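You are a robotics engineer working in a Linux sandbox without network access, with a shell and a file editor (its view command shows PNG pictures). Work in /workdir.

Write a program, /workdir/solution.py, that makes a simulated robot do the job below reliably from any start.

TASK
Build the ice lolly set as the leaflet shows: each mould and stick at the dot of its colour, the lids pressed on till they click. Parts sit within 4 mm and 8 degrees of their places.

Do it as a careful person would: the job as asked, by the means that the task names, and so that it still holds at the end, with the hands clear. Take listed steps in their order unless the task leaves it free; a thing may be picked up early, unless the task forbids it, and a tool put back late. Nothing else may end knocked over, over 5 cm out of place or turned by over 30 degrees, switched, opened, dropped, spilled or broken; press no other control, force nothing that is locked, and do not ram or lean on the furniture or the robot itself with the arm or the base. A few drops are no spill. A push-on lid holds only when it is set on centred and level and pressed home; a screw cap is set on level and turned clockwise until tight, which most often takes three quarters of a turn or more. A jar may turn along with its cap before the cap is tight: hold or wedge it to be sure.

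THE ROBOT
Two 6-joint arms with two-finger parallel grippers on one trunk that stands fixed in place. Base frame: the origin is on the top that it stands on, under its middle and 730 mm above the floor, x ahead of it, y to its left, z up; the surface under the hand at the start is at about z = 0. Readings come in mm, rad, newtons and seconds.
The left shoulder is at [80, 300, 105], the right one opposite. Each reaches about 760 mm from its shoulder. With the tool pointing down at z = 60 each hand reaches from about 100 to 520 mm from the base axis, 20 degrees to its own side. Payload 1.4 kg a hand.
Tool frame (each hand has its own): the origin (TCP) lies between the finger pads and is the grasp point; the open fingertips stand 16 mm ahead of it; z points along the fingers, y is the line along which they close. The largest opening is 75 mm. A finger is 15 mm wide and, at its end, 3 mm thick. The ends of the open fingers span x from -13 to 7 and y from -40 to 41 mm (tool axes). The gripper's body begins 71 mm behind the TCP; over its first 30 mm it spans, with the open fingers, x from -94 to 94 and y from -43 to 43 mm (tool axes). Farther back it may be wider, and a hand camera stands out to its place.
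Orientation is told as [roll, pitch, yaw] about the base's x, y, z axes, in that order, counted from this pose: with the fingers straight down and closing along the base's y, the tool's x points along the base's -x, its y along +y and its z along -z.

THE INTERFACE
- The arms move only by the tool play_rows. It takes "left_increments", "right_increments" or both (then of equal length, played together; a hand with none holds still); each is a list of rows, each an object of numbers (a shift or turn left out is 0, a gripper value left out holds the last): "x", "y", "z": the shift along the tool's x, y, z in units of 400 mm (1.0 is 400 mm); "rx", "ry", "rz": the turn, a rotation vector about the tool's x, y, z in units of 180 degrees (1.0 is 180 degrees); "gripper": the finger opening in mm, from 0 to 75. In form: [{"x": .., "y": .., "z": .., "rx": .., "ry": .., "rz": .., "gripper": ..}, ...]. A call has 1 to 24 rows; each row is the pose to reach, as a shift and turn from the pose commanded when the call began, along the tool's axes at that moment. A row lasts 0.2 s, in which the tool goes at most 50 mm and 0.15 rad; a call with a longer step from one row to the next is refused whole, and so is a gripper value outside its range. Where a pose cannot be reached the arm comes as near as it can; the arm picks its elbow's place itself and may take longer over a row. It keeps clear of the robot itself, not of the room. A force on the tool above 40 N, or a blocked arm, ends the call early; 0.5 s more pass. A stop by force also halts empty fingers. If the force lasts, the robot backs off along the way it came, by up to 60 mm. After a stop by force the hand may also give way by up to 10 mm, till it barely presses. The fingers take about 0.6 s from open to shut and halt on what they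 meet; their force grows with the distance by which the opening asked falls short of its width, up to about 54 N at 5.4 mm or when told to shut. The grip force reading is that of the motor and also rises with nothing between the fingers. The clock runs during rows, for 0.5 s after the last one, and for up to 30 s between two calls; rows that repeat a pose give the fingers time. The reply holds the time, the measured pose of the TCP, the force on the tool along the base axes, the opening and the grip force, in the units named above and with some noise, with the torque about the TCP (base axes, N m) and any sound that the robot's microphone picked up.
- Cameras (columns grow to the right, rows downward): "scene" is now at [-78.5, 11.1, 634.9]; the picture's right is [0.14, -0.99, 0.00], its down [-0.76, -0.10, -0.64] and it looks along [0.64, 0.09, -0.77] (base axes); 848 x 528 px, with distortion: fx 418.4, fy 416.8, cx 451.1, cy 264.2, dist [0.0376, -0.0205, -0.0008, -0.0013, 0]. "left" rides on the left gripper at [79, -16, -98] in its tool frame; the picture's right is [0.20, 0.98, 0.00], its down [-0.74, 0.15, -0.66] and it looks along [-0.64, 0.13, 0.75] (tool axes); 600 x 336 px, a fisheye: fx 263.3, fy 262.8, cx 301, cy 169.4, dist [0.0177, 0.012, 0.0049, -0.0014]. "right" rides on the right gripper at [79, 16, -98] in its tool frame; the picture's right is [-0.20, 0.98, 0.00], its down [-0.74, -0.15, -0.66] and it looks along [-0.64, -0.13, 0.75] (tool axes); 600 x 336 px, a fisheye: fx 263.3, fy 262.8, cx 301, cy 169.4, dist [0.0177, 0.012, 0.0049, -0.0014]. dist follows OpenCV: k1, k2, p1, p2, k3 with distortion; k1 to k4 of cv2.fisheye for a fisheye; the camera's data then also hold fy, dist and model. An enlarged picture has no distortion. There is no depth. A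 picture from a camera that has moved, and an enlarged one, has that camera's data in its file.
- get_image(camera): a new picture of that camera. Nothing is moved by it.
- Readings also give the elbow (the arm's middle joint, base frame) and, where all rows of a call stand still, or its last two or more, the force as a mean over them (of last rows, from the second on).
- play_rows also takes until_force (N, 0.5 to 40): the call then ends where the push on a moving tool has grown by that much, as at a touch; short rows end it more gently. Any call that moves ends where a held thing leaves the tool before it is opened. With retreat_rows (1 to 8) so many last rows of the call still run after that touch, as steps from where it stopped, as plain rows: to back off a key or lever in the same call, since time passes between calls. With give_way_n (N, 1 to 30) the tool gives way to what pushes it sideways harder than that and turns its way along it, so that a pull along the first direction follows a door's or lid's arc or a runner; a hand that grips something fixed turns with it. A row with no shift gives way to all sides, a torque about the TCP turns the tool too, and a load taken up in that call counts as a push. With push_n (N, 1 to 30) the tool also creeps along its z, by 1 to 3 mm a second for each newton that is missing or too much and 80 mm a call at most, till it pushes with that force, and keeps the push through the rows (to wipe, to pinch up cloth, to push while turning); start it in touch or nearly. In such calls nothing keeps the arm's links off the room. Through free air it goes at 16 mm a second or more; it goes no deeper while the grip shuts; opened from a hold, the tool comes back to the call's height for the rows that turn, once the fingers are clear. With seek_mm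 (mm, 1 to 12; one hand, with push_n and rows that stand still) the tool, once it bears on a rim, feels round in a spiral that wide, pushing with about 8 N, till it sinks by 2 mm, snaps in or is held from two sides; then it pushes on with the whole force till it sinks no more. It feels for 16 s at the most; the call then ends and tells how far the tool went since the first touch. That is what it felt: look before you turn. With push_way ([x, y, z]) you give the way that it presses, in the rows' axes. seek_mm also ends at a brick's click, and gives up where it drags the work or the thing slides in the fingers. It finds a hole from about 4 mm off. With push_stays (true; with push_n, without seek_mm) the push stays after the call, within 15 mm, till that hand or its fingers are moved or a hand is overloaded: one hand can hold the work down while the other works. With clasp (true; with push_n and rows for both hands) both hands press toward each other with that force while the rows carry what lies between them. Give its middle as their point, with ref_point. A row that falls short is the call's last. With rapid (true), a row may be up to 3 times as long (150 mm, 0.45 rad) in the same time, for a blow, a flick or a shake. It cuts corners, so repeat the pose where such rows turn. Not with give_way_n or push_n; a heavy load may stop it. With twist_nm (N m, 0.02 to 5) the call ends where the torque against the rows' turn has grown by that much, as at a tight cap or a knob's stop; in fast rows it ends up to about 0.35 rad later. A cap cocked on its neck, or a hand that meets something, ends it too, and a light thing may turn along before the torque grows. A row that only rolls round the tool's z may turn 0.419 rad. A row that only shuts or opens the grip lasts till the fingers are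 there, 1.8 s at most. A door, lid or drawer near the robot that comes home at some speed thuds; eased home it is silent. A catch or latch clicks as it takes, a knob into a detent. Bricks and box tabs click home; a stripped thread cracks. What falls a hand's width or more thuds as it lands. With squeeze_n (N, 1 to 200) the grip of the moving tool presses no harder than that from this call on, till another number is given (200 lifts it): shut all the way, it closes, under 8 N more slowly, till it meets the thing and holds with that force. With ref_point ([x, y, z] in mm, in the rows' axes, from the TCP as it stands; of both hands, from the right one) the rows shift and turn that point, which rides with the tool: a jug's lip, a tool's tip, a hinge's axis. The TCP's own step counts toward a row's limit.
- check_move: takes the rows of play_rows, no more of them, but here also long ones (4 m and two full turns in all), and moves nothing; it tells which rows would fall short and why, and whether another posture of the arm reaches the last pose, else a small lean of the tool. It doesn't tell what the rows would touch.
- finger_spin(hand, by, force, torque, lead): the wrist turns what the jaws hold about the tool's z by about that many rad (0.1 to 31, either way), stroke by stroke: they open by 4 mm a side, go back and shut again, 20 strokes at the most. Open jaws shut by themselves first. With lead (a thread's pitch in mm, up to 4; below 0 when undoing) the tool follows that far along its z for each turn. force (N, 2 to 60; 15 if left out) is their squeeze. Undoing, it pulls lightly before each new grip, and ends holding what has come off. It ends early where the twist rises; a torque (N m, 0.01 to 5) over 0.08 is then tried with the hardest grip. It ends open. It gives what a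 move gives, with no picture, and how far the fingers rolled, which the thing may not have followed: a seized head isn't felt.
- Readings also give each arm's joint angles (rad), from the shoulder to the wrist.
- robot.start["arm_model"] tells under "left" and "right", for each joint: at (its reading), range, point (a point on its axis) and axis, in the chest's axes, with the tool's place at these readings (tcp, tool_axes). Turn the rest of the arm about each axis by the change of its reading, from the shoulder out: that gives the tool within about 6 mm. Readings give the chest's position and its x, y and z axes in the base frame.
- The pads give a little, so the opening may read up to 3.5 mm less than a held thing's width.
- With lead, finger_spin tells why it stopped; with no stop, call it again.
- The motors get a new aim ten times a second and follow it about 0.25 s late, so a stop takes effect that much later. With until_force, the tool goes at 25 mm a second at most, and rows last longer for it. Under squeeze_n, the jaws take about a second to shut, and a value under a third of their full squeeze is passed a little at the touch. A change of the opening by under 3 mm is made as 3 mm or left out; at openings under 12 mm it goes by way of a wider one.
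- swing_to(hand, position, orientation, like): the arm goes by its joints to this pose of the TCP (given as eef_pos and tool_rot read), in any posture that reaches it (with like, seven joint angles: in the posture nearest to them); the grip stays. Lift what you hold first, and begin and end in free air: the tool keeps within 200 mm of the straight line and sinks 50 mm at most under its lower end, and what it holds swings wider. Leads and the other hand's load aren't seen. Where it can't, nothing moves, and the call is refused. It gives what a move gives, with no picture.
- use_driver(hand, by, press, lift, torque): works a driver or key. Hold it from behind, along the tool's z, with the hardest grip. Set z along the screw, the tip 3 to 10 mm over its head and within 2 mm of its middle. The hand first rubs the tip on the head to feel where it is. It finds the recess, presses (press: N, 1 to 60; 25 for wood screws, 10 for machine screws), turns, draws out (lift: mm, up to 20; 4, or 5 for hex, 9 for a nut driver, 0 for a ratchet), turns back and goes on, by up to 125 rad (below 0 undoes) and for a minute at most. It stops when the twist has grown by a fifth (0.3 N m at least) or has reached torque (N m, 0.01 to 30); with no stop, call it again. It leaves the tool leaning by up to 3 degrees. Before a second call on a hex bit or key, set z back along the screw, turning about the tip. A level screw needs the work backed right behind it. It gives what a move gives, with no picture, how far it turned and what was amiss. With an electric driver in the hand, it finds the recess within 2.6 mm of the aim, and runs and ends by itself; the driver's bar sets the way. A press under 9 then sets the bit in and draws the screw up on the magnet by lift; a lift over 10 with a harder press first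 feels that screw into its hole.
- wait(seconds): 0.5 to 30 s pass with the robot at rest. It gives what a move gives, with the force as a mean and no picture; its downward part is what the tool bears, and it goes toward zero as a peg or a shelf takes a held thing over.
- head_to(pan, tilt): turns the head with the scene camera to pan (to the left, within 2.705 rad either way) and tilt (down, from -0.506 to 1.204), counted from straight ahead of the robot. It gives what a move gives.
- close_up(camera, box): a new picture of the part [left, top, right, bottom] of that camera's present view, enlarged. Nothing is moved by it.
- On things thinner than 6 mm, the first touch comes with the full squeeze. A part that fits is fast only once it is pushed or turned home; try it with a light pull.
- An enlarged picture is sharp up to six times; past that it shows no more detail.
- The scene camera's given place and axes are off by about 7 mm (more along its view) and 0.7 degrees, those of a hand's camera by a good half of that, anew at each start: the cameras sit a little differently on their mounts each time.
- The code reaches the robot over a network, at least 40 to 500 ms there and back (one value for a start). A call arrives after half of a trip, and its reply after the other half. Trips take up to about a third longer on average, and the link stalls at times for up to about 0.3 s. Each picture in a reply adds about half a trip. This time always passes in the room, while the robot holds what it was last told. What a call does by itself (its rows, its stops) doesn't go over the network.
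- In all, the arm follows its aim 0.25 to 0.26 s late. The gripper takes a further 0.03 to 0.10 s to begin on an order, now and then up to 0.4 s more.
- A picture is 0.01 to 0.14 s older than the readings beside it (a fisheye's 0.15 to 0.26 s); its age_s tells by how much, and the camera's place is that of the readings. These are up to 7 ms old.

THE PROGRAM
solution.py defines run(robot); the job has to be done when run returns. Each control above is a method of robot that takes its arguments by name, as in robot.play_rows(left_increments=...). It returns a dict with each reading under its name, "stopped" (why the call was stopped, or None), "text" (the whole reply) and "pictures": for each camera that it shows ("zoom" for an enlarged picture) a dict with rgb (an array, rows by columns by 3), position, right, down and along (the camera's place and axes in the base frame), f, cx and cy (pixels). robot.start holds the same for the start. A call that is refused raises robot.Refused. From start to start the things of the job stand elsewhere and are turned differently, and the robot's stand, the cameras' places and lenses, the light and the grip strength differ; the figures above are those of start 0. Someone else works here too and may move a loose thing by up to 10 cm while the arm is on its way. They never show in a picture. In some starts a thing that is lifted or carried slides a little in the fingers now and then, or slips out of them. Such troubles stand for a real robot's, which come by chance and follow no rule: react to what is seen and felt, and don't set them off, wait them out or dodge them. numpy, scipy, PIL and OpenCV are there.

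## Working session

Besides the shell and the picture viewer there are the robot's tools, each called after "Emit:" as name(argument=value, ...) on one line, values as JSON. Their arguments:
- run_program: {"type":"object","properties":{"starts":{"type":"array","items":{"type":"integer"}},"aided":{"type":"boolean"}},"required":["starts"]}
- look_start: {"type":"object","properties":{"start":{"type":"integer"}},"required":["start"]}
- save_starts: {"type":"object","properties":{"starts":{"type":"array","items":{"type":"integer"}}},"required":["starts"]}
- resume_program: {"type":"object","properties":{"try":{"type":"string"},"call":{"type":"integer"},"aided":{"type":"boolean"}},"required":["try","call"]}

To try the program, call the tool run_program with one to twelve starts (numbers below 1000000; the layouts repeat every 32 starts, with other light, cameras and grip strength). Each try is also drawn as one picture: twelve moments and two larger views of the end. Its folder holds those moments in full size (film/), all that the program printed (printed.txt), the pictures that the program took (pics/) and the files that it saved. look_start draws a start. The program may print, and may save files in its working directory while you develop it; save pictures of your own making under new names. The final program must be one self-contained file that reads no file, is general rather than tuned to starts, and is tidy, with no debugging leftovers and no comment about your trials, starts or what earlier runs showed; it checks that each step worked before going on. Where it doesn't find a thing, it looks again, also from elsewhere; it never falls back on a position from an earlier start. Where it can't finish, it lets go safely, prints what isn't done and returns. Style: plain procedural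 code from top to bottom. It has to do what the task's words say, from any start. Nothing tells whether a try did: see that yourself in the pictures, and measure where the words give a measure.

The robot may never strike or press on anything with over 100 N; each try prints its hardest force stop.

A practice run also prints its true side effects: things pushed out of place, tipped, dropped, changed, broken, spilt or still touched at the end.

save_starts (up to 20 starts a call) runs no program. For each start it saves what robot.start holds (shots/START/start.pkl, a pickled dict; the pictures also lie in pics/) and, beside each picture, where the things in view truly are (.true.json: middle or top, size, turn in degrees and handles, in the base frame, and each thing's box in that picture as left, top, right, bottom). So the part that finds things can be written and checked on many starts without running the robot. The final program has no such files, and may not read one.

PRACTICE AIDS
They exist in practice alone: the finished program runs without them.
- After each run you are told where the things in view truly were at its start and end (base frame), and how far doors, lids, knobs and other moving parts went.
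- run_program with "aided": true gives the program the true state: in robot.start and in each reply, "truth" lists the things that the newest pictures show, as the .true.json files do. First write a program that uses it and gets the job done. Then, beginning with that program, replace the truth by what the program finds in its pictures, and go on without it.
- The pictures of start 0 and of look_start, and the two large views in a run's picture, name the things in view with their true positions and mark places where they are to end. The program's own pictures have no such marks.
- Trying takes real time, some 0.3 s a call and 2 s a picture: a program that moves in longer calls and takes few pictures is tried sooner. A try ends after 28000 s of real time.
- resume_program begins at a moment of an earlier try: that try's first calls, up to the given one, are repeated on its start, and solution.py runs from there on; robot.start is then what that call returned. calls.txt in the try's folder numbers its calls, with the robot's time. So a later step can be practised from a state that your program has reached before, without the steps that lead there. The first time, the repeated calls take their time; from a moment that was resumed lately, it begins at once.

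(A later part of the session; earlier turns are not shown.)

```bash
cd /workdir && sed -n 521,1020p solution.py
```

```text
    flat = np.zeros(np.shape(uv))
    for _ in range(8):
        angle = norm(flat, axis=-1, keepdims=True) * (view.lens.get("model") == "fisheye")
        ray = np.concatenate([flat * np.sinc(angle / np.pi), np.cos(angle)], -1)
        flat = flat + (uv - project(view, ray)) / view.lens["f"]
    return unit(ray) @ view.T[:3, :3].T


def at_height(view, uv, z):
    ray = sight_line(view, uv)
    return view.T[:3, 3] + ray * (z - view.T[2, 3]) / np.minimum(ray[..., 2:], -0.05)


def pixels_per_mm(view, point):
    return view.lens["f"] / norm(point - view.T[:3, 3])


def new_view(job, camera, picture):
    """A picture with its colour cast taken out, and where its camera truly was."""
    image = cv2.GaussianBlur(picture["rgb"].astype(np.float32), (0, 0), 0.8)
    if camera not in job.white:
        darkest = image.min(2)
        job.white[camera] = image[darkest > np.percentile(darkest, 97)].mean(0)
    view = Record(camera=camera, lens={k: v for k, v in picture.items() if k != "rgb"}, image=image / job.white[camera])
    if camera == "scene":
        view.T = job.scene_T = camera_pose(picture) @ job.scene_mount
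    else:
        arm = job.arms[camera]
        note_tool(arm, camera_pose(picture) @ inv(arm.told_mount))
        view.T = arm.T @ arm.mount
    view.robot = [part for arm in job.arms.values() for part in parts_now(arm)[:3 if arm.hand == camera else 6]]
    job.lenses.setdefault(camera, view)
    return view


def wide_view(job, camera):
    return new_view(job, camera, job.robot.get_image(camera=camera)["pictures"][camera])


def close_view(job, camera, points, border=6):
    """An enlarged picture of the part of the camera's view that holds these points."""
    whole = job.lenses[camera]
    T = job.scene_T if camera == "scene" else job.arms[camera].T @ job.arms[camera].mount
    uv = project(whole, carry(inv(T), points))
    size = np.array(whole.image.shape[1::-1])
    low, high = np.clip(uv.min(0) - border, 0, size), np.clip(uv.max(0) + border, 0, size)
    half = np.maximum((high - low) / 2, size / 11 if camera == "scene" else 36)
    middle = np.clip((low + high) / 2, half, size - half)
    box = [int(round(v)) for v in (*(middle - half), *(middle + half))]
    return new_view(job, camera, job.robot.close_up(camera=camera, box=box)["pictures"]["zoom"])


# ---------------------------------------------------------------- fitting shapes to pictures

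def behind(view, points, things, slack=0.3):
    """Which points (in the camera's axes) lie behind one of the things."""
    out = np.zeros(len(points), bool)
    far = norm(points, axis=1)
    rays = (points / far[:, None]).astype(np.float32)
    to_camera = inv(view.T)
    for item in things:
        M = to_camera @ item.T
        middle = carry(M, item.shape.middle)
        along = rays @ middle
        near = np.flatnonzero(~out & (middle @ middle - along ** 2 < item.shape.radius ** 2)
                              & (far > along - item.shape.radius))
        if len(near):
            a, b, c = np.moveaxis(carry(M, item.shape.faces), 1, 0)
            planes = np.array([np.cross(a, b), np.cross(b, c), np.cross(c, a)])
            volume = (planes[0] * c).sum(1)
            facing = volume < -1e-6
            sides = rays[near] @ planes[:, facing].transpose(0, 2, 1).astype(np.float32)
            inside = (sides <= 0).all(0) & (sides.sum(0) * (far[near, None] - slack) < volume[facing])
            out[near] = inside.any(1)
    return out


def edge_points(view, item, scene, spacing):
    """Points along the edges of the item that this view shows, with their normals in the picture.

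    At a border (1) the item's colour ends along the normal, or begins (-1).
    """
    M = inv(view.T) @ item.T
    edges = item.shape.edges
    start, end = carry(M, edges[:, 0]), carry(M, edges[:, 1])
    left, right = edges[:, 2] @ M[:3, :3].T, edges[:, 3] @ M[:3, :3].T
    left_seen, right_seen = (left * start).sum(1) < 0, (right * start).sum(1) < 0
    convex = (np.cross(left, right) * (end - start)).sum(1) > -1e-6
    outline = (left_seen != right_seen) & convex
    crease = left_seen & right_seen & ((left * right).sum(1) < 0.8)
    shown = np.where(left_seen[:, None], left, right)
    upper = shown @ view.T[2, :3] > 0.3
    if item.kind == "lid":     # the far edge of a side seen at a glance is easily taken for its near one
        outline &= upper | ((shown * unit(start)).sum(1) < -0.28)
    length = np.minimum(norm(project(view, end) - project(view, start), axis=1), 1500)
    count = np.where((outline | crease) & (start[:, 2] > 15) & (end[:, 2] > 15), length / spacing + 0.6, 0).astype(int)
    k = np.repeat(np.arange(len(edges)), count)
    share = (np.arange(len(k)) - np.repeat(np.cumsum(count) - count, count) + 0.5) / count[k]
    points = start[k] + (end - start)[k] * share[:, None]
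    keep = in_picture(view, project(view, points)) & (carry(inv(M), points)[:, 2] > item.sunk)
    points, k = points[keep], k[keep]
    keep = ~behind(view, points + 0.05 * (left + right)[k], [item] + [s for s in scene if s is not item] + view.robot)
    points, k = points[keep], k[keep]
    uv = project(view, points)
    way = unit(end - start)[k] * np.where(left_seen[k], 1, -1)[:, None]
    along = unit(project(view, points + 0.01 * way) - uv)
    normal = np.stack([-along[:, 1], along[:, 0]], 1)
    slope = np.stack([((project(view, points + 0.01 * axis) - uv) * normal).sum(1) for axis in (X, Y, Z)], 1) / 0.01
    beyond = 20 * (points + 2.5 * slope / (slope ** 2).sum(1, keepdims=True))
    alike = behind(view, beyond, [item] + [s for s in scene if s.colour == item.colour == "blue" and s is not item])
    outline, lighter = outline[k] & ~alike, np.where(crease[k], (right - left)[k] @ view.T[2, :3], 0)
    border = outline * 1.0
    if item.colour == "white":     # only its upper faces look white
        border = border * upper[k] - np.sign(lighter) * (np.abs(lighter) > 0.7) * convex[k]
    return Record(points=carry(view.T, points), uv=uv, along=along, normal=normal, slope=slope @ view.T[:3, :3].T,
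                  outline=outline, lighter=lighter, border=border)


def seek_edges(view, found, colour, reach, rough):
    """For each edge point: how far along its normal the picture shows that edge, and how surely."""
    steps = np.arange(-int(2.5 * reach) - 6, int(2.5 * reach) + 7)
    across = found.uv[:, None] + steps[:, None] * found.normal[:, None]
    line = sum(colours_at(view, across + side * found.along[:, None]) for side in (-1.5, 0, 1.5)) / 3
    white = colour == "white"
    own = likeness(line, colour, pale=not (white and rough))
    inner, outer = (own[:, :-6] + own[:, 1:-5]) / 2, (own[:, 6:] + own[:, 5:-1]) / 2
    ending = (inner - outer) * found.border[:, None]
    if rough:
        change = np.maximum(ending, 0) + 0.3 * (own[:, 2:-4] - own[:, 4:-2]) * found.border[:, None]
        sure = np.clip(2.5 * ending - 0.3, 0, 1)
    else:
        step = line[:, 4:-2] - line[:, 2:-4]
        change = norm(step, axis=2)
        wrong_way = step.sum(2) * found.lighter[:, None] * (np.abs(found.lighter[:, None]) > 0.25) < 0
        within = np.minimum(inner, outer) * np.where(wrong_way, 0.3 if white else 0.2, 0.7)
        bounding = inner * (1 - 0.45 * outer) if white else np.clip(0.28 + 1.5 * (inner - outer), 0, 1)
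        fitting = np.where(found.outline[:, None], bounding, within)
        sure = fitting * np.clip(change / (norm(line[:, 3:-3], axis=2) + 0.15) / 0.07 - 0.25, 0, 1)
    before, here, after = change[:, :-2], change[:, 1:-1], change[:, 2:]
    place = steps[4:-4] + np.clip(0.5 * (before - after) / np.minimum(before - 2 * here + after, -1e-9), -1, 1)
    sure = sure[:, 1:-1] * ((here > before) & (here >= after))
    best = (sure * np.sqrt(np.abs(here)) * np.exp(-0.5 * (place / reach) ** 2)).argmax(1)
    rows = np.arange(len(best))
    return place[rows, best], sure[rows, best]


def freedom(members, frame, doubt):
    """Things and views that may move as one, along the axes of frame, by about doubt."""
    return Record(members=members, frame=frame.copy(), doubt=np.array(doubt, float), moved=np.zeros(6))


def fit(views, targets, freedoms, scene, reaches=(3, 2, 1.2, 0.7, 0.4, 0.3), rough=()):
    """Moves the freedoms' members till the targets' edges lie on those of the views.

    Each round looks as far as its reach (mm); the rough rounds come first and go by colour alone.
    Each target gets the length of its outline in view (seen), the share of it that was found (match),
    and the length of all its edges found less that of the outline missed (support).
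    """
    # Besides, the outlines in each view may all lie a little too far in or out.
    weight = np.concatenate([f.doubt for f in freedoms] + [np.full(len(views), 0.4)]) ** -2
    for number, reach in enumerate(tuple(rough) + tuple(reaches)):
        rows, tally = [(np.zeros((0, len(weight))),) + (np.zeros(0),) * 5], []
        for view in views:
            for item in targets:
                scale = pixels_per_mm(view, middle_of(item))
                spacing = np.clip(scale * item.shape.radius / 16, 3, 9) * (1.5 if number < len(rough) else 1)
                found = edge_points(view, item, scene, spacing)
                if len(found.uv) < 4:
                    continue
                window = np.clip(reach * scale, 1.0, 60)
                miss, sure = seek_edges(view, found, item.colour, window, number < len(rough))
                slopes = []
                for f in freedoms:
                    sign = any(m is item for m in f.members) - any(m is view for m in f.members)
                    lever = np.cross(found.points - f.frame[:3, 3], found.slope)
                    slopes += [sign * found.slope @ f.frame[:3, :3], sign * lever @ f.frame[:3, :3]]
                slopes += [found.border[:, None] * (other is view) for other in views]
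                noise = (0.4 ** 2 + (0.08 * scale) ** 2 + (0.4 * window) ** 2) * 20 / spacing
                rows.append((np.hstack(slopes), miss, sure, *np.outer([noise, window, 0.8 + 0.3 * scale], miss * 0 + 1)))
                tally.append((item, found.outline | (found.border != 0), spacing / scale))
        slopes, miss, sure, noise, window, tolerance = (np.concatenate(column) for column in zip(*rows))
        moved, step = np.concatenate([f.moved for f in freedoms] + [np.zeros(len(views))]), np.zeros(len(weight))
        for _ in range(5):
            trust = sure / noise / (1 + ((miss - slopes @ step) / window) ** 2) ** 2
            knowledge = slopes.T @ (slopes * trust[:, None])
            step = np.linalg.solve(knowledge + np.diag(weight), slopes.T @ (trust * miss) - weight * moved)
        for k, f in enumerate(freedoms):
            f.moved = f.moved + step[6 * k:6 * k + 6]
            motion = nudge(f.frame, step[6 * k:6 * k + 6])
            f.frame = motion @ f.frame
            for member in f.members:
                member.T = motion @ member.T
    hit, first = (np.abs(miss - slopes @ step) < tolerance) * np.clip(5 * sure - 0.75, 0, 1), 0
    for item in targets:
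        item.match = item.seen = item.support = 0.0
    for item, outline, length in tally:
        own, first = hit[first:first + len(outline)], first + len(outline)
        item.match += length * (outline * own).sum()
        item.seen += length * outline.sum()
        item.support += length * (own.sum() - (outline * (1 - own)).sum())
    for item in targets:
        item.match /= max(item.seen, 10)


# ---------------------------------------------------------------- finding things

WANTED = ({"blue": ["deck", "frame", "frame"]} | {colour: ["mould", "stick"] for colour in LOLLIES}
          | {"pink": ["filler"], "white": ["lid"] * 5})


def loose_parts(job):
    return [item for item in job.parts if item.seat is None]


def forget(job, item):
    job.parts = [other for other in job.parts if other is not item]


def everything(job):
    return job.fixtures + [job.base] + job.parts


def outlines(view, item):
    """The convex pieces of the item's silhouette."""
    lumps = [carry(inv(view.T) @ item.T, lump) for lump in item.shape.lumps]
    return [cv2.convexHull(project(view, lump).astype(np.float32))[:, 0] for lump in lumps if lump[:, 2].min() > 10]


def painted(pieces, size, scale=1.0, corner=0):
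    canvas = np.zeros(size, np.uint8)
    for piece in pieces:
        cv2.fillConvexPoly(canvas, np.int32(16 * np.clip((piece + 0.5) * scale - 0.5 - corner, -9999, 9999)), 1, shift=4)
    return canvas


def covered(view, things, size, scale=1.0):
    return painted([piece for item in things for piece in outlines(view, item)], size, scale)


def evidence(view, colour, known, place, grain=1.6):
    """A map with pixels of about grain mm: 1 where the colour shows and no known thing explains it,
    -1 where it does not show, 0 where something may hide it. Also the map's scale."""
    scale = min(1.0, 1 / (grain * pixels_per_mm(view, place)))
    image = cv2.resize(view.image, None, fx=scale, fy=scale, interpolation=cv2.INTER_AREA)
    own = likeness(image, colour)
    if colour == "white":
        window = np.ones((int(45 * scale * pixels_per_mm(view, place)) | 1,) * 2)
        own = np.clip((own - np.maximum(cv2.morphologyEx(own, cv2.MORPH_OPEN, window), 0.4)) / 0.25, 0, 1)
    hidden = covered(view, [item for item in known if item.colour] + view.robot, own.shape, scale)
    alike = [item for item in known if item.colour == colour] + view.robot * (colour == "white")
    explained = cv2.dilate(covered(view, alike, own.shape, scale), np.ones((3, 3)))
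    other = np.max([likeness(image, name) for name in COLOURS if name != colour], 0)
    against = (1 - own) * (1 - np.maximum(0.9 * hidden, 0.6 * other))
    return ((own - against) * (1 - explained)).astype(np.float32), scale


def blobs(view, mask, height, least, most=np.inf):
    """The mask's patches of a fitting area (mm2), the largest first: each as its middle and corners at this height."""
    _, _, stats, middles = cv2.connectedComponentsWithStats(mask.astype(np.uint8))
    found = []
    for (left, top, width, rows, area), middle in zip(stats[1:], middles[1:]):
        if area >= 4:
            corners = (left, top) + np.mgrid[:2, :2].reshape(2, 4).T * (width, rows)
            points = at_height(view, np.vstack([middle, corners]), height)
            found.append((area / pixels_per_mm(view, points[0]) ** 2, points))
    return [points for area, points in sorted(found, key=lambda pair: -pair[0]) if least < area < most]


def dots_in(view):
    """The colours and places of small patches that have white all round them."""
    spots = [(colour, points[0]) for colour in LOLLIES
             for points in blobs(view, likeness(view.image, colour, pale=True) > 0.42, PLATE, 8, 260)]
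    return [(colour, place) for colour, place in spots
            if likeness(colours_at(view, pixels(view, circle(PLATE, 19, place))[None]), "white", pale=True).mean() > 0.75]


def row_of_dots(view):
    """The colours and places of five dots in an even row, or None."""
    spots = dots_in(view)
    places = np.array([place for _, place in spots]).reshape(-1, 3)
    rows = []
    for first, last in zip(*np.nonzero(np.abs(norm(places[:, None] - places, axis=2) - 160) < 35)):
        gaps = norm(np.linspace(places[first], places[last], 5)[:, None] - places, axis=2)
        colours = [spots[k][0] for k in gaps.argmin(1)]
        if len(set(colours)) == 5 and gaps.min(1).max() < 5:
            rows.append((gaps.min(1).max(), colours, places[gaps.argmin(1)]))
    return min(rows, key=lambda row: row[0])[1:] if rows else None


def base_under(places):
    """The pose of the base whose dots, from the first seat to the last, lie at these places."""
    T = pose(places.mean(0), Z * heading(places[-1] - places[0]))
    return T @ pose((-np.mean(SEATS), -DOT_ROW, -PLATE))


def dots_on(base, colours):
    return [thing("dot", colour, base.T @ pose((x, DOT_ROW, PLATE + 0.1))) for colour, x in zip(colours, SEATS)]


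def base_by_dots(job, view):
    """The pose of the base by three or more of its dots, or None."""
    spots = [(job.dots.index(colour), place) for colour, place in dots_in(view)]
    trials = []
    for a, first in spots:
        for b, last in spots:
            if b - a >= 2 and abs(norm(last - first) / (SEATS[b] - SEATS[a]) - 1) < 0.25:
                row = first + np.outer(np.arange(5) - a, last - first) / (b - a)
                found = {k for k, place in spots if norm(row[k] - place) < 4}
                distance, angle = gap_between(base_under(row), job.base.T)
                if len(found) >= 3 and distance < 150 and angle < 1:
                    trials.append((len(found) - distance / 100, base_under(row)))
    return max(trials, key=lambda trial: trial[0])[1] if trials else None


def find_base(job):
    """Finds the base and the order of its dots; as it lies level on the table, it puts the scene camera right."""
    wide = wide_view(job, "scene")
    found = row_of_dots(wide)
    if found is None:
        return False
    view = close_view(job, "scene", carry(base_under(found[1]), square(0, 345, 170, (-20, DOT_ROW))))
    told, trials = view.T, []
    for way, nearer in product((1, -1), (0, -12, 12)):
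        base = thing("base", "white", base_under(found[1][::way]))
        marks, view.T = dots_on(base, found[0][::way]), pose(nearer * unit(middle_of(base) - told[:3, 3])) @ told
        fit([view], [base] + marks, [freedom([base] + marks, base.T, spread(20, 0.01, 0.002, 3)),
                                     freedom([view], told, spread(5, 6, 0.5, 0.5))], [], (3, 2, 1.5, 1, 0.7, 0.4, 0.3))
        trials.append((base.support - 8 * abs(nearer), found[0][::way], base, view.T))
    _, job.dots, job.base, job.scene_T = max(trials, key=lambda trial: trial[0])
    job.scene_mount = job.scene_mount @ inv(told) @ job.scene_T
    return job.base.match > 0.4


def find_room(job, view):
    """The walls and the leaflet, from the line along which the table's wood ends."""
    hue, saturation, _ = np.moveaxis(cv2.cvtColor(view.image, cv2.COLOR_RGB2HSV), -1, 0)
    wood = ((np.abs(hue - 25) < 22) & (saturation > 0.24)).astype(np.uint8)
    wood = cv2.morphologyEx(wood, cv2.MORPH_OPEN, np.ones((9, 5)))
    columns = np.flatnonzero(wood.any(0))
    rows = wood.argmax(0)[columns]
    free = covered(view, view.robot, wood.shape)[rows, columns] == 0
    feet = at_height(view, np.c_[columns, rows - 0.5][free], 0)
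    feet = rest = feet[norm(feet, axis=1) < 1100]
    ways = spin(Z, np.arange(-120, 120, 0.25) * DEG)[:, :3, 0]
    while len(rest) > 40:
        votes = np.array([np.bincount((np.clip(rest @ way, 0, 1200) / 3).astype(int), minlength=401) for way in ways])
        votes = (votes[:, 1:] + votes[:, :-1])[:, 100:]
        k, step = np.unravel_index(votes.argmax(), votes.shape)
        if votes.max() < 30:
            break
        beyond = rest @ ways[k] - 3 * (step + 101)
        line, rest = rest[np.abs(beyond) <= 3.01], rest[np.abs(beyond) > 12]
        T = pose(line.mean(0), Z * heading(ways[k]))
        if (carry(inv(T), feet)[:, 0] > 60).sum() < 25:
            job.room.append(thing("wall", T=T))
        else:
            middle = np.percentile(carry(inv(T), line)[:, 1], (3, 97)).mean()
            leaflet = thing("leaflet", "white", T @ pose(Y * middle, Y * 30 * DEG))
            fit([view], [leaflet], [freedom([leaflet], T, (2, 30, 1, 0.003, 0.1, 0.01))], [], (4, 2), (25, 15, 8))
            if leaflet.match > 0.3:
                job.fixtures.append(leaflet)


def bring_down(view, item, level):
    """Slides the item along the camera's line of sight till it stands at this level."""
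    ray = unit(middle_of(item) - view.T[:3, 3])
    item.T = pose(ray * (level - corners_of(item)[:, 2].min()) / min(ray[2], -0.3)) @ item.T


def level_under(job, item):
    """The height of the table, or of the tray, under the item."""
    for tray in job.fixtures:
        off = carry(inv(tray.T), middle_of(item)) - tray.shape.middle
        if tray.kind.endswith("tray") and (np.abs(off) < tray.shape.half)[:2].all():
            return tray.T[2, 3] if tray.kind.startswith(item.kind) else TRAY
    return 0


def lean_of(item):
    """The turn that would bring the item to the nearest of the ways in which it can rest."""
    ups = np.array([(rest @ same)[2, :3] for rest in KINDS[item.kind].rests for same in KINDS[item.kind].same])
    return np.cross(item.T[:3, :3] @ ups[(ups @ item.T[2, :3]).argmax()], Z)


def levelled(item):
    return nudge(pose(middle_of(item)), np.r_[0, 0, 0, lean_of(item)]) @ item.T


def put_at_rest(job, item):
    """A loose part that very nearly rests in one of its usual ways is taken to do so exactly."""
    if norm(lean_of(item)) < 7 * DEG and abs(corners_of(item)[:, 2].min() - level_under(job, item)) < 5:
        item.T = levelled(item)
        item.T = raised(item.T, level_under(job, item) - corners_of(item)[:, 2].min())


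def put_on_its_level(job, view, item):
    """Sets an item that lies low on a tray if the line of sight meets one, else on the table."""
    if corners_of(item)[:, 2].min() < 34:
        bring_down(view, item, TRAY)
        bring_down(view, item, level_under(job, item))
        put_at_rest(job, item)


def in_holder(item):
    return item.kind == "stick" and item.T[2, 2] > 0.95 and item.T[2, 3] < 3 * TRAY


def stick_trays(job):
    return [item for item in job.fixtures if item.kind == "stick tray"]


def find_stick_tray(job):
    """Finds this tray by its grey holders, which the sticks lead to, and squares the sticks to it."""
    sticks = sorted(filter(in_holder, loose_parts(job)), key=lambda stick: stick.T[0, 3])
    before = stick_trays(job)
    starts, scene = [tray.T for tray in before], [item for item in everything(job) if item.kind != "stick tray"]
    if sticks:
        first, last = middle_of(sticks[0]), middle_of(sticks[-1])
        along = last - first if len(sticks) > 1 else sticks[0].T[:3, 0] * sticks[0].T[0, 0]
        starts += list(pose((*first[:2], TRAY), Z * heading(along)) @ slide(X, HOLDER_PITCH * np.arange(len(sticks) - 3, 3)))
    if not starts:
        return
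    trials = [thing("stick tray", "grey", T) for T in starts]
    view = close_view(job, "scene", np.vstack([corners_of(tray) for tray in trials]))
    for tray in trials:
        fit([view], [tray], [freedom([tray], tray.T, spread(8, 0.01, 0.002, 4))], scene, (4, 3, 2, 1.2, 0.7, 0.4), (8, 5))
    tray = max(trials, key=lambda tray: tray.support - gap_between(tray.T, starts[0])[0])
    if plain_to_see(tray) and surely_seen(tray) or not before:
        job.fixtures = [item for item in job.fixtures if item.kind != "stick tray"] + [tray]
        for stick in sticks:
            stick.T = tray.T @ slide(X, HOLDER_PITCH * round(carry(inv(tray.T), middle_of(stick))[0] / HOLDER_PITCH))


def find_trays(job, view):
    """Puts the trays where the things on them show them to be, and these things on their level."""
    for item in job.parts:
        if in_holder(item):
            bring_down(view, item, TRAY)
        if item.kind == "deck":
            bring_down(view, item, RAILS)
            yaw = (heading(item.T[:3, 0]) + np.pi / 2) % np.pi - np.pi / 2
            job.fixtures.append(thing("deck tray", T=pose((*middle_of(item)[:2], RAILS), Z * yaw)))
    find_stick_tray(job)
    for item in job.parts:
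        put_on_its_level(job, view, item)


def resting(kind, colour, rest, yaw, place):
    """A thing that rests this way on a level face, its middle above this place."""
    item = thing(kind, colour, spin(Z, yaw) @ rest)
    item.T = pose(place - (*middle_of(item)[:2], corners_of(item)[:, 2].min())) @ item.T
    item.sunk = KINDS[kind].sunk if rest[2, 2] > 0.999 else -1
    return item


def guesses(view, colour, kinds, known, place, floor, leans):
    """Things of these kinds that might rest or lean near the place, each where its silhouette explains most."""
    weights, scale = evidence(view, colour, known, place)
    weights = np.pad(weights, 30)
    found = []
    for kind in kinds:
        for rest in [lean @ rest for lean in leans for rest in KINDS[kind].rests]:
            trials = []
            for yaw in np.linspace(0, 2 * np.pi, 96 if kind == "deck" else 24, endpoint=False):
                item = resting(kind, colour, rest, yaw, Z * floor)
                height = middle_of(item)[2]
                item.T = pose(at_height(view, pixels(view, place), height) - Z * height) @ item.T
                pieces = outlines(view, item)
                if not pieces:
                    continue
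                corner = np.floor(np.vstack(pieces).min(0) * scale) - 1
                size = np.int32(np.vstack(pieces).max(0) * scale - corner)[::-1] + 2
                if (size > weights.shape).any():
                    continue
                scores = cv2.matchTemplate(weights, np.float32(painted(pieces, size, scale, corner)), cv2.TM_CCORR)
                _, score, _, best = cv2.minMaxLoc(scores)
                moved = pixels(view, middle_of(item)) + (best - corner - 30) / scale
                item.T = pose(at_height(view, moved, height) - middle_of(item)) @ item.T
                trials.append((score, item))
            trials.sort(key=lambda trial: -trial[0])
            for score, item in trials:
                if not any(alike_poses(kind, item.T, other.T, 12, 22 * DEG) for _, other in found if other.kind == kind):
                    found.append((score, item))
    found.sort(key=lambda trial: -trial[0])
    return [item for score, item in found[:8] if score > max(0.7 * found[0][0], 25)]


def alike_poses(kind, A, B, distance, angle):
    """Whether a thing of this kind would look much the same at both poses."""
    middle, same = SHAPES[kind].middle, np.array(KINDS[kind].same)
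    cosine = (np.einsum("ab,kab->k", (inv(B) @ A)[:3, :3], same[:, :3, :3]).max() - 1) / 2
    return norm(carry(A, middle) - carry(B, middle)) < distance and cosine > np.cos(angle)


def nearest_pose(item, T):
    """Of the poses in which the item looks as at T, the one that is least turned from its own."""
    return min(T @ KINDS[item.kind].same, key=lambda other: gap_between(other, item.T)[1])


def play_of(item, shift, rise, tilt, yaw):
```

```bash
cd /workdir && sed -n 1021,1420p solution.py
```

```text
    return freedom([item], pose(middle_of(item)), spread(shift, rise, tilt, yaw))


def colour_share(view, item, scene):
    """How much of the item's body shows its colour, where the view shows enough of it to tell."""
    points = carry(inv(view.T), balls_of(item)[item.shape.balls[:, 2] > item.sunk, :3])
    uv = project(view, points)
    uv = uv[in_picture(view, uv) & ~behind(view, points, [other for other in scene + view.robot if other is not item])]
    return likeness(colours_at(view, uv[None]), item.colour, pale=True).mean() if len(uv) > len(points) / 2 else 0.9


def check_side(views, item, scene):
    """A lid looks much the same from both sides: turns it over where that fits clearly better."""
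    if item.kind == "lid":
        other = thing("lid", "white", item.T @ pose(Z * 21, X * np.pi))
        fit(views, [other], [play_of(other, 2, 2, 4, 4)], [s for s in scene if s is not item], (2, 1.2, 0.7, 0.4, 0.3))
        if other.support > 1.1 * abs(item.support):
            item.T, item.match, item.seen, item.support = other.T, other.match, other.seen, other.support


def surely_seen(item):
    return item.match > 0.83 or item.support > 6 * item.shape.radius


def identify(job, view, colour, kinds, place, surely=False):
    """The thing of one of these kinds that the view shows near the place, or None. Most likely it rests level."""
    known, found = everything(job), []
    leans = [spin(axis, angle * DEG) for axis in (X, Y) for angle in (-16, 16)]
    for floor, ways, tilt in [(5, [UPRIGHT], 3), (5, leans, 15), (60, [UPRIGHT], 20)][:1 if surely else 3]:
        trials = guesses(view, colour, kinds, known, place, floor, ways)
        for item in trials:
            fit([view], [item], [play_of(item, 15, 8 + tilt, tilt, 12)], known, (2, 1.2, 0.7, 0.4), (8, 5, 3))
        for best in sorted(trials, key=lambda item: -item.support)[:2]:
            level = thing(best.kind, colour, levelled(best))
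            level.sunk = best.sunk
            fit([view], [level], [play_of(level, 6, 6, 1, 5)], known, (3, 2, 1.2, 0.7, 0.4))
            found += [item for item in (best, level) if (surely_seen(item) if surely else item.match > 0.65)
                      and item.seen > 1.8 * item.shape.radius and corners_of(item)[:, 2].min() > -20]
        if not trials or any(surely_seen(item) or tilt > 10 for item in found):
            break
    return max(found, default=None, key=lambda item: item.support * colour_share(view, item, known) ** 4
               * (1.25 if norm(lean_of(item)) < 5 * DEG else 1))


def missing(job, colour):
    kinds = list(WANTED[colour])
    for item in job.parts:
        if item.colour == colour:
            kinds.remove(item.kind)
    return kinds


def forget_the_gone(job):
    """Forgets each loose part whose colour no longer shows where it lay."""
    view = wide_view(job, "scene")
    for item in loose_parts(job):
        if colour_share(view, item, everything(job)) < 0.3:
            forget(job, item)


def on_table(job, place):
    """Whether the place is within the arms' reach and this side of the walls and the leaflet."""
    solid = [item for item in job.room + job.fixtures if item.kind in ("wall", "leaflet")]
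    return norm(np.abs(place[:2]) - (60, 300)) < 750 and clearance(np.r_[place, 0][None], solid) > -25


def survey(job, camera):
    """Looks for the parts that are not yet known: first for the plain ones, as these hide others."""
    wide, zooms = wide_view(job, camera), []
    middle = at_height(wide, np.array(wide.image.shape[1::-1]) / 2, 0)
    for surely, colour in product((True, False, False), WANTED):
        tried = []
        while missing(job, colour):
            weights, _ = evidence(wide, colour, everything(job), middle, grain=0.01)
            patches = [points for points in blobs(wide, weights > 0.3, 25, 90, 30000) if on_table(job, points[0])
                       and all(norm(points[0] - place) > 10 for place in tried)]
            if not patches or len(tried) > 5:
                break
            place = patches[0][0]
            around = patches[0][1:] + 22 * unit(patches[0][1:] - place)
            view = next((zoom for zoom in zooms if in_picture(zoom, pixels(zoom, around)).all()), None)
            if view is None:
                view = close_view(job, camera, around)
                zooms.append(view)
            item = identify(job, view, colour, sorted(set(missing(job, colour))), place, surely)
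            if item is None:
                tried.append(place)
            else:
                check_side([view], item, everything(job))
                put_on_its_level(job, view, item)
                job.parts.append(item)


# ---------------------------------------------------------------- keeping clear

def balls_of(item):
    return placed(item.T, item.shape.balls)


def arm_balls(arm, angles, opening, loaded=False):
    links = arm.fix @ link_poses(angles, arm.hand)
    parts = arm_parts(arm, links, opening)[:5]
    if loaded:
        parts.append(thing(arm.held.kind, T=links[..., 6, :, :] @ arm.grasp))
    return np.concatenate([balls_of(part) for part in parts], -2)


def clearance(balls, things, most=40.0):
    """For each set of balls, how near it comes to any of the things."""
    flat = balls.reshape(-1, 4).astype(np.float32)
    gaps = np.full(len(flat), most, np.float32)
    for item in things:
        M = inv(item.T).astype(np.float32)
        local = flat[:, :3] @ M[:3, :3].T + M[:3, 3]
        outside = np.abs(local - np.float32(item.shape.middle)) - np.float32(item.shape.half)
        near = np.flatnonzero(np.maximum(np.maximum(outside[:, 0], outside[:, 1]), outside[:, 2]) - flat[:, 3] < gaps)
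        local, least = local[near].T, gaps[near] + flat[near, 3]
        for middle, half in zip(np.float32(item.shape.box_middles), np.float32(item.shape.box_halves)):
            outside = np.abs(local - middle[:, None]) - half[:, None]
            least = np.minimum(least, norm(np.maximum(outside, 0), axis=0) + np.minimum(outside.max(0), 0))
        gaps[near] = least - flat[near, 3]
    return gaps.reshape(balls.shape[:-1]).min(-1, initial=most)


def other_arm(job, arm):
    return job.arms["left" if arm.hand == "right" else "right"]


def obstacles(job, but=None):
    return job.room + [item for item in everything(job) if item is not but]


# ---------------------------------------------------------------- moving

class Stuck(Exception):
    """A step did not work."""


PARKED = np.array([0, -0.6, 1.25, 1.45, 0, 0])


def take_in(job, reply):
    for hand, arm in job.arms.items():
        note_tool(arm, read_tool(reply, hand))
        arm.opening = reply[hand + "_opening"]
    job.clicks += "snap" in reply["text"] or "click" in reply["text"]
    job.touching = "leant on" in reply["text"]


def lose_track(job, why):
    """After a stop the robot commands both arms to about where they stand."""
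    for arm in job.arms.values():
        arm.command, arm.astray = arm.q, True
    raise Stuck(why)


def swing(job, arm):
    """Rows count from the commanded pose, which a stop leaves unknown. This commands it outright, where that can be done.

    An arm that has turned over is parked instead.
    """
    command = arm.command if joint_room(arm.command) > -0.5 else PARKED
    T = tool_pose(command, arm.hand) @ inv(FINGERS_DOWN)
    turn = np.array([np.arctan2(T[2, 1], T[2, 2]), -np.arcsin(T[2, 0]), heading(T[:3, 0])])
    with suppress(job.robot.Refused):
        take_in(job, job.robot.swing_to(hand=arm.hand, position=T[:3, 3].tolist(), orientation=turn.tolist()))
        arm.command, arm.astray = command, False


def rows_for(arm, commands):
    return [dict(zip(("x", "y", "z", "rx", "ry", "rz"), np.r_[step[:3, 3] / 400, turn_of(step) / np.pi].tolist()))
            for step in inv(tool_pose(arm.command, arm.hand)) @ tool_pose(commands, arm.hand)]


def allowed(job, arm, T):
    """Whether the robot lets the tool go to this pose, as it keeps clear of itself."""
    rows = rows_for(arm, motor_angles(arm, link_angles(arm, T))[None])
    return "no clear posture" not in job.robot.check_move(**{arm.hand + "_increments": rows})["text"]


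def play(job, arm, commands, opening=None, **options):
    """Takes the motors through these angles, a row for each."""
    commands = between(arm, [arm.command, *commands], 40)[1:]
    for part in np.split(commands, range(24, len(commands), 24)):
        rows = rows_for(arm, part)
        if opening is not None:
            rows[0]["gripper"] = float(np.clip(opening, 0, 75))
        try:
            reply = job.robot.play_rows(**{arm.hand + "_increments": rows}, **options)
        except job.robot.Refused as why:
            raise Stuck(f"the {arm.hand} arm refuses: {why}")
        take_in(job, reply)
        if reply["stopped"] or "out of reach" in reply["text"]:
            lose_track(job, f"the {arm.hand} arm was stopped: {reply['stopped'] or 'out of reach'}")
        arm.command = part[-1]


def between(arm, corners, step):
    """Postures from corner to corner, so close that the tool goes about step mm from one to the next."""
    way = [corners[0]]
    for a, b in zip(corners, corners[1:]):
        tools = tool_pose(np.linspace(a, b, 7), arm.hand)
        length = 6 * (np.array([gap_between(A, B) for A, B in zip(tools, tools[1:])]) * (1, 280)).max()
        way += list(np.linspace(a, b, int(max(length, 150 * np.abs(b - a).max()) / step) + 2)[1:])
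    return np.array(way)


def route(job, arm, goal, opening):
    """Postures from the present one to the goal that keep clear of everything, and their clearances."""
    things = obstacles(job, arm.held) + parts_now(other_arm(job, arm))
    ends = np.array([arm.angles, goal])
    up = -np.eye(6)[1] * (tool_pose(ends, arm.hand)[:, 2, 3:] < 340)
    vias = [[]] + [ends + lift * up for lift in (0.1, 0.22, 0.4, 0.6)]
    for _ in range(60):
        lifts, shake = job.random.uniform(0, 0.5, (2, 1)), job.random.normal(0, (0.15, 0.05, 0.15, 0.2, 0.2, 0.2), (2, 6))
        vias.append(ends + lifts * up + shake * job.random.uniform(0.2, 1.5))
    trials = []
    for via in vias:
        way = between(arm, [arm.angles] + [np.clip(q, JOINT_LOW + 0.08, JOINT_HIGH - 0.08) for q in via] + [goal], 11)
        gaps = clearance(arm_balls(arm, way, opening, arm.held is not None), things, 80) - arm.doubt
        gaps = np.minimum(gaps, body_room(way - arm.zero))
        gone = 2.0 * np.arange(len(way))
        wanted = np.minimum(22, np.minimum(gaps[0] + gone, gaps[-1] + gone[::-1]) - 2)
        trials.append(((wanted - gaps).max(), way, gaps))
        if trials[-1][0] <= 0:
            break
    _, way, gaps = min(trials, key=lambda trial: trial[0])
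    if gaps.min() < min(6, gaps[0] - 1.5, gaps[-1] - 1.5):
        raise Stuck(f"the {arm.hand} arm has no free way")
    return way, gaps


def yielding(arm, angles, force):
    """How far the soft joints have to be commanded past this posture to push down with this force."""
    links = arm.fix @ link_poses(angles, arm.hand)
    point = links[6, :3, 3] if arm.held is None else carry(links[6] @ arm.grasp, arm.held.shape.middle)
    return joint_torques(links, point, -Z * force) / STIFFNESS


def drive(job, arm, way, opening=None, force=0):
    """Takes the links through these postures. Each command leads its joint by what the friction will keep back."""
    gone, commands = np.zeros(6), []
    for before, angles in zip([arm.angles, *way], way):
        gone = angles - before + gone * (gone * (angles - before) > 0)
        friction = FRICTION + PLAY + DRAG * np.abs(weight_torques(angles, arm.hand))
        lead = friction * np.tanh(gone / (0.2 * DEG)) + yielding(arm, angles, force)
        commands.append(motor_angles(arm, angles) + arm.bias + lead)
    if joint_room(np.array(commands)).min() < -0.06:
        raise Stuck(f"the {arm.hand} arm cannot reach that far")
    play(job, arm, np.clip(commands, JOINT_LOW + 0.005, JOINT_HIGH - 0.005), opening)
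    if gap_between(arm.T, arm.fix @ tool_pose(way[-1], arm.hand))[0] > 28:
        lose_track(job, f"the {arm.hand} arm is not where it was sent")
    if np.abs(way[-1] - arm.angles).max() < 0.7 * DEG:
        arm.bias = np.clip(arm.bias + 0.2 * (way[-1] - arm.angles), -0.4 * DEG, 0.4 * DEG)


def travel(job, arm, goal, opening=None):
    """Goes to a posture through free air, slowly where it comes near to things."""
    if arm.astray:
        swing(job, arm)
    arm.fix = arm.stand
    way, gaps = route(job, arm, goal, max(arm.opening, opening or 0))
    kept = [k for k in range(1, len(way)) if k % 3 == 0 or gaps[max(k - 2, 0):k + 3].min() < 25 or k >= len(way) - 2]
    drive(job, arm, way[kept], opening)
    check_hold(arm)


def park(job, arm):
    if np.abs(arm.angles - PARKED).max() > 0.15:
        travel(job, arm, PARKED)


def park_both(job):
    for arm in job.arms.values():
        park(job, arm)


def reach(job, arm, T, step=10, force=0):
    """Goes straight to a pose nearby, bearing down with this force."""
    distance, angle = gap_between(arm.T, T)
    count = int(max(distance / step, angle / 0.06)) + 1
    drive(job, arm, link_angles(arm, np.array([blend(arm.T, T, (k + 1) / count) for k in range(count)])), force=force)


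def settle(job, arm, T, within=0.7, tries=4):
    """Reaches till the fingers, or the foot of what they hold, are there. Gives what is left to go."""
    point = np.zeros(3) if arm.held is None else arm.grasp[:3, 3]
    for _ in range(tries):
        reach(job, arm, T)
        if job.touching:
            raise Stuck(f"the {arm.hand} arm touches something")
        left = carry(T, point) - carry(arm.T, point)
        if norm(left * (1, 1, 0.4)) < within and gap_between(arm.T, T)[1] < within * DEG:
            break
    return left


def set_fingers(job, arm, opening, squeeze=200):
    play(job, arm, [arm.command] * 2, opening, squeeze_n=squeeze)


def lost_hold(arm):
    return arm.held is not None and arm.opening < min(3, arm.width - 3)


def check_hold(arm):
    if lost_hold(arm):
        raise Stuck(f"the {arm.held.colour} {arm.held.kind} has left the fingers")


# ---------------------------------------------------------------- calibrating an arm

def viewpoints(job, arm, points, count):
    """Postures, unlike one another, from which the hand's camera looks down on most of the points past the fingers."""
    yaw, tilt, swing, across, down, far = job.random.uniform((-2.4, -0.4, -0.5, -0.6, -0.45, 170),
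                                                             (2.4, 0.6, 0.5, 0.6, 0.4, 340), (20000, 6)).T
    tools = spin(Z, yaw) @ spin(Y, -tilt) @ spin(X, swing) @ FINGERS_DOWN
    cameras = tools @ arm.mount @ spin(Y, across) @ spin(X, -down)
    tools[:, :3, 3] = points.mean(0) - cameras[:, :3, 3] - far[:, None] * cameras[:, :3, 2]
    angles = link_angles(arm, tools)
    view = wide_view(job, arm.hand)
    uv = project(view, (inv(tools @ arm.mount) @ np.c_[points, np.ones(len(points))].T)[:, :3].transpose(0, 2, 1))
    fingers = cv2.dilate(covered(view, parts_now(arm)[:3], view.image.shape[:2]), np.ones((15, 15)))
    shown = in_picture(view, uv, 25) & (np.abs(uv[..., 0] - view.lens["cx"]) < 230)
    shown[shown] = fingers[tuple(np.int32(uv[shown]).T[::-1])] == 0
    steep = unit((tools @ arm.mount)[:, None, :3, 3] - points)[..., 2].min(1) > 0.35
    angles = angles[(room_at(angles) > 0.12) & (np.abs(angles[:, 4]) < 0.7) & (shown.mean(1) > 0.85) & steep][:500]
    angles = angles[clearance(arm_balls(arm, angles, arm.opening), obstacles(job), 80) > 50]
    chosen = [np.median(angles, 0)] if len(angles) else []
    for _ in range(min(count, len(angles))):
        apart = norm((angles[:, None] - chosen) * (3, 2, 2, 1.5, 1.5, 1), axis=2).min(1)
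        chosen.append(angles[apart.argmin() if len(chosen) == 1 else apart.argmax()])
    return chosen[1:]


def fit_arm(job, arm, sightings):
    """Finds the joints' zeros, the camera's mount and the arm's stand that best explain where its camera was seen to be.

    Gives the sum of the squared misfits.
    """
    doubt = np.r_[np.array([0.7, 0.4, 0.4, 2.3, 2.3, 2.3]) * DEG, spread(3, 4, 0.3, 0.3), spread(7, 0.5, 0.25, 0.4)]
    postures = np.reshape([angles for angles, _ in sightings], (-1, 6))

    def misfit(x):
        arm.zero, arm.mount, arm.stand = x[:6], arm.told_mount @ pose(x[6:9], x[9:12]), nudge(job.base.T, x[12:])
        cameras = arm.stand @ tool_pose(postures + arm.zero, arm.hand) @ arm.mount
        offs = [offset(job.base.T, seen @ inv(camera)) for (_, seen), camera in zip(sightings, cameras)]
        return np.concatenate([off / spread(0.6, 0.6, 0.3, 0.17) for off in offs] + [x / doubt])

    left = misfit(least_squares(misfit, np.zeros(18), x_scale=doubt, ftol=1e-3).x)
    arm.fix = arm.stand
    note_tool(arm, tool_pose(arm.q, arm.hand))
    return left @ left


def fit_to_agreeing(job, arm, sightings):
    """Fits the arm to the sightings, without those that disagree with the rest. Gives how many are left."""
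    while True:
        rests = [sightings[:k] + sightings[k + 1:] for k in range(len(sightings))]
        costs = [fit_arm(job, arm, rest) for rest in rests]
        if fit_arm(job, arm, sightings) < min(costs, default=0) + 35:
            return len(sightings)
        sightings = rests[np.argmin(costs)]


def calibrate(job, arm):
    """Looks at the base from several sides to learn where the camera and fingers truly are; says whether it could."""
    dots, sightings, count, arm.doubt = dots_on(job.base, job.dots), [], 0, 30
    points = np.vstack([carry(job.base.T, square(PLATE, 270, 70))] + [dot.T[:3, 3] for dot in dots])
    set_fingers(job, arm, 15)
    for angles in viewpoints(job, arm, points, 14):
        travel(job, arm, angles)
        take_in(job, job.robot.wait(seconds=0.5))
        view = wide_view(job, arm.hand)
        seen = base_by_dots(job, view)
        if seen is None:
            continue
        riders = [view] + view.robot
        for rider in riders:
            rider.T = job.base.T @ inv(seen) @ rider.T
        fit([view], [job.base] + dots, [freedom(riders, job.base.T, spread(8, 15, 3, 3))], everything(job),
            (6, 4, 3, 2, 1.5, 1, 0.7, 0.5), (12, 8))
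        if job.base.match > 0.55:
            sightings.append((arm.angles - arm.zero, view.T))
            count = fit_to_agreeing(job, arm, sightings)
            arm.doubt = max(0, 24 - 6 * count)
        if count >= 8:
            break
    park(job, arm)
    return count >= 5


# ---------------------------------------------------------------- planning

STANDOFF, SPARE = 45, 12      # how far off the fingers wait, and how much wider than a part they open
# A grip: the tool's pose in the part's axes and the width that it holds; the same as the fingers come to the part.
GRIP = [("tool", float, (4, 4)), ("width", float), ("coming", float, (4, 4)), ("opening", float), ("cost", float)]


def seated(job, kind, x=None):
```

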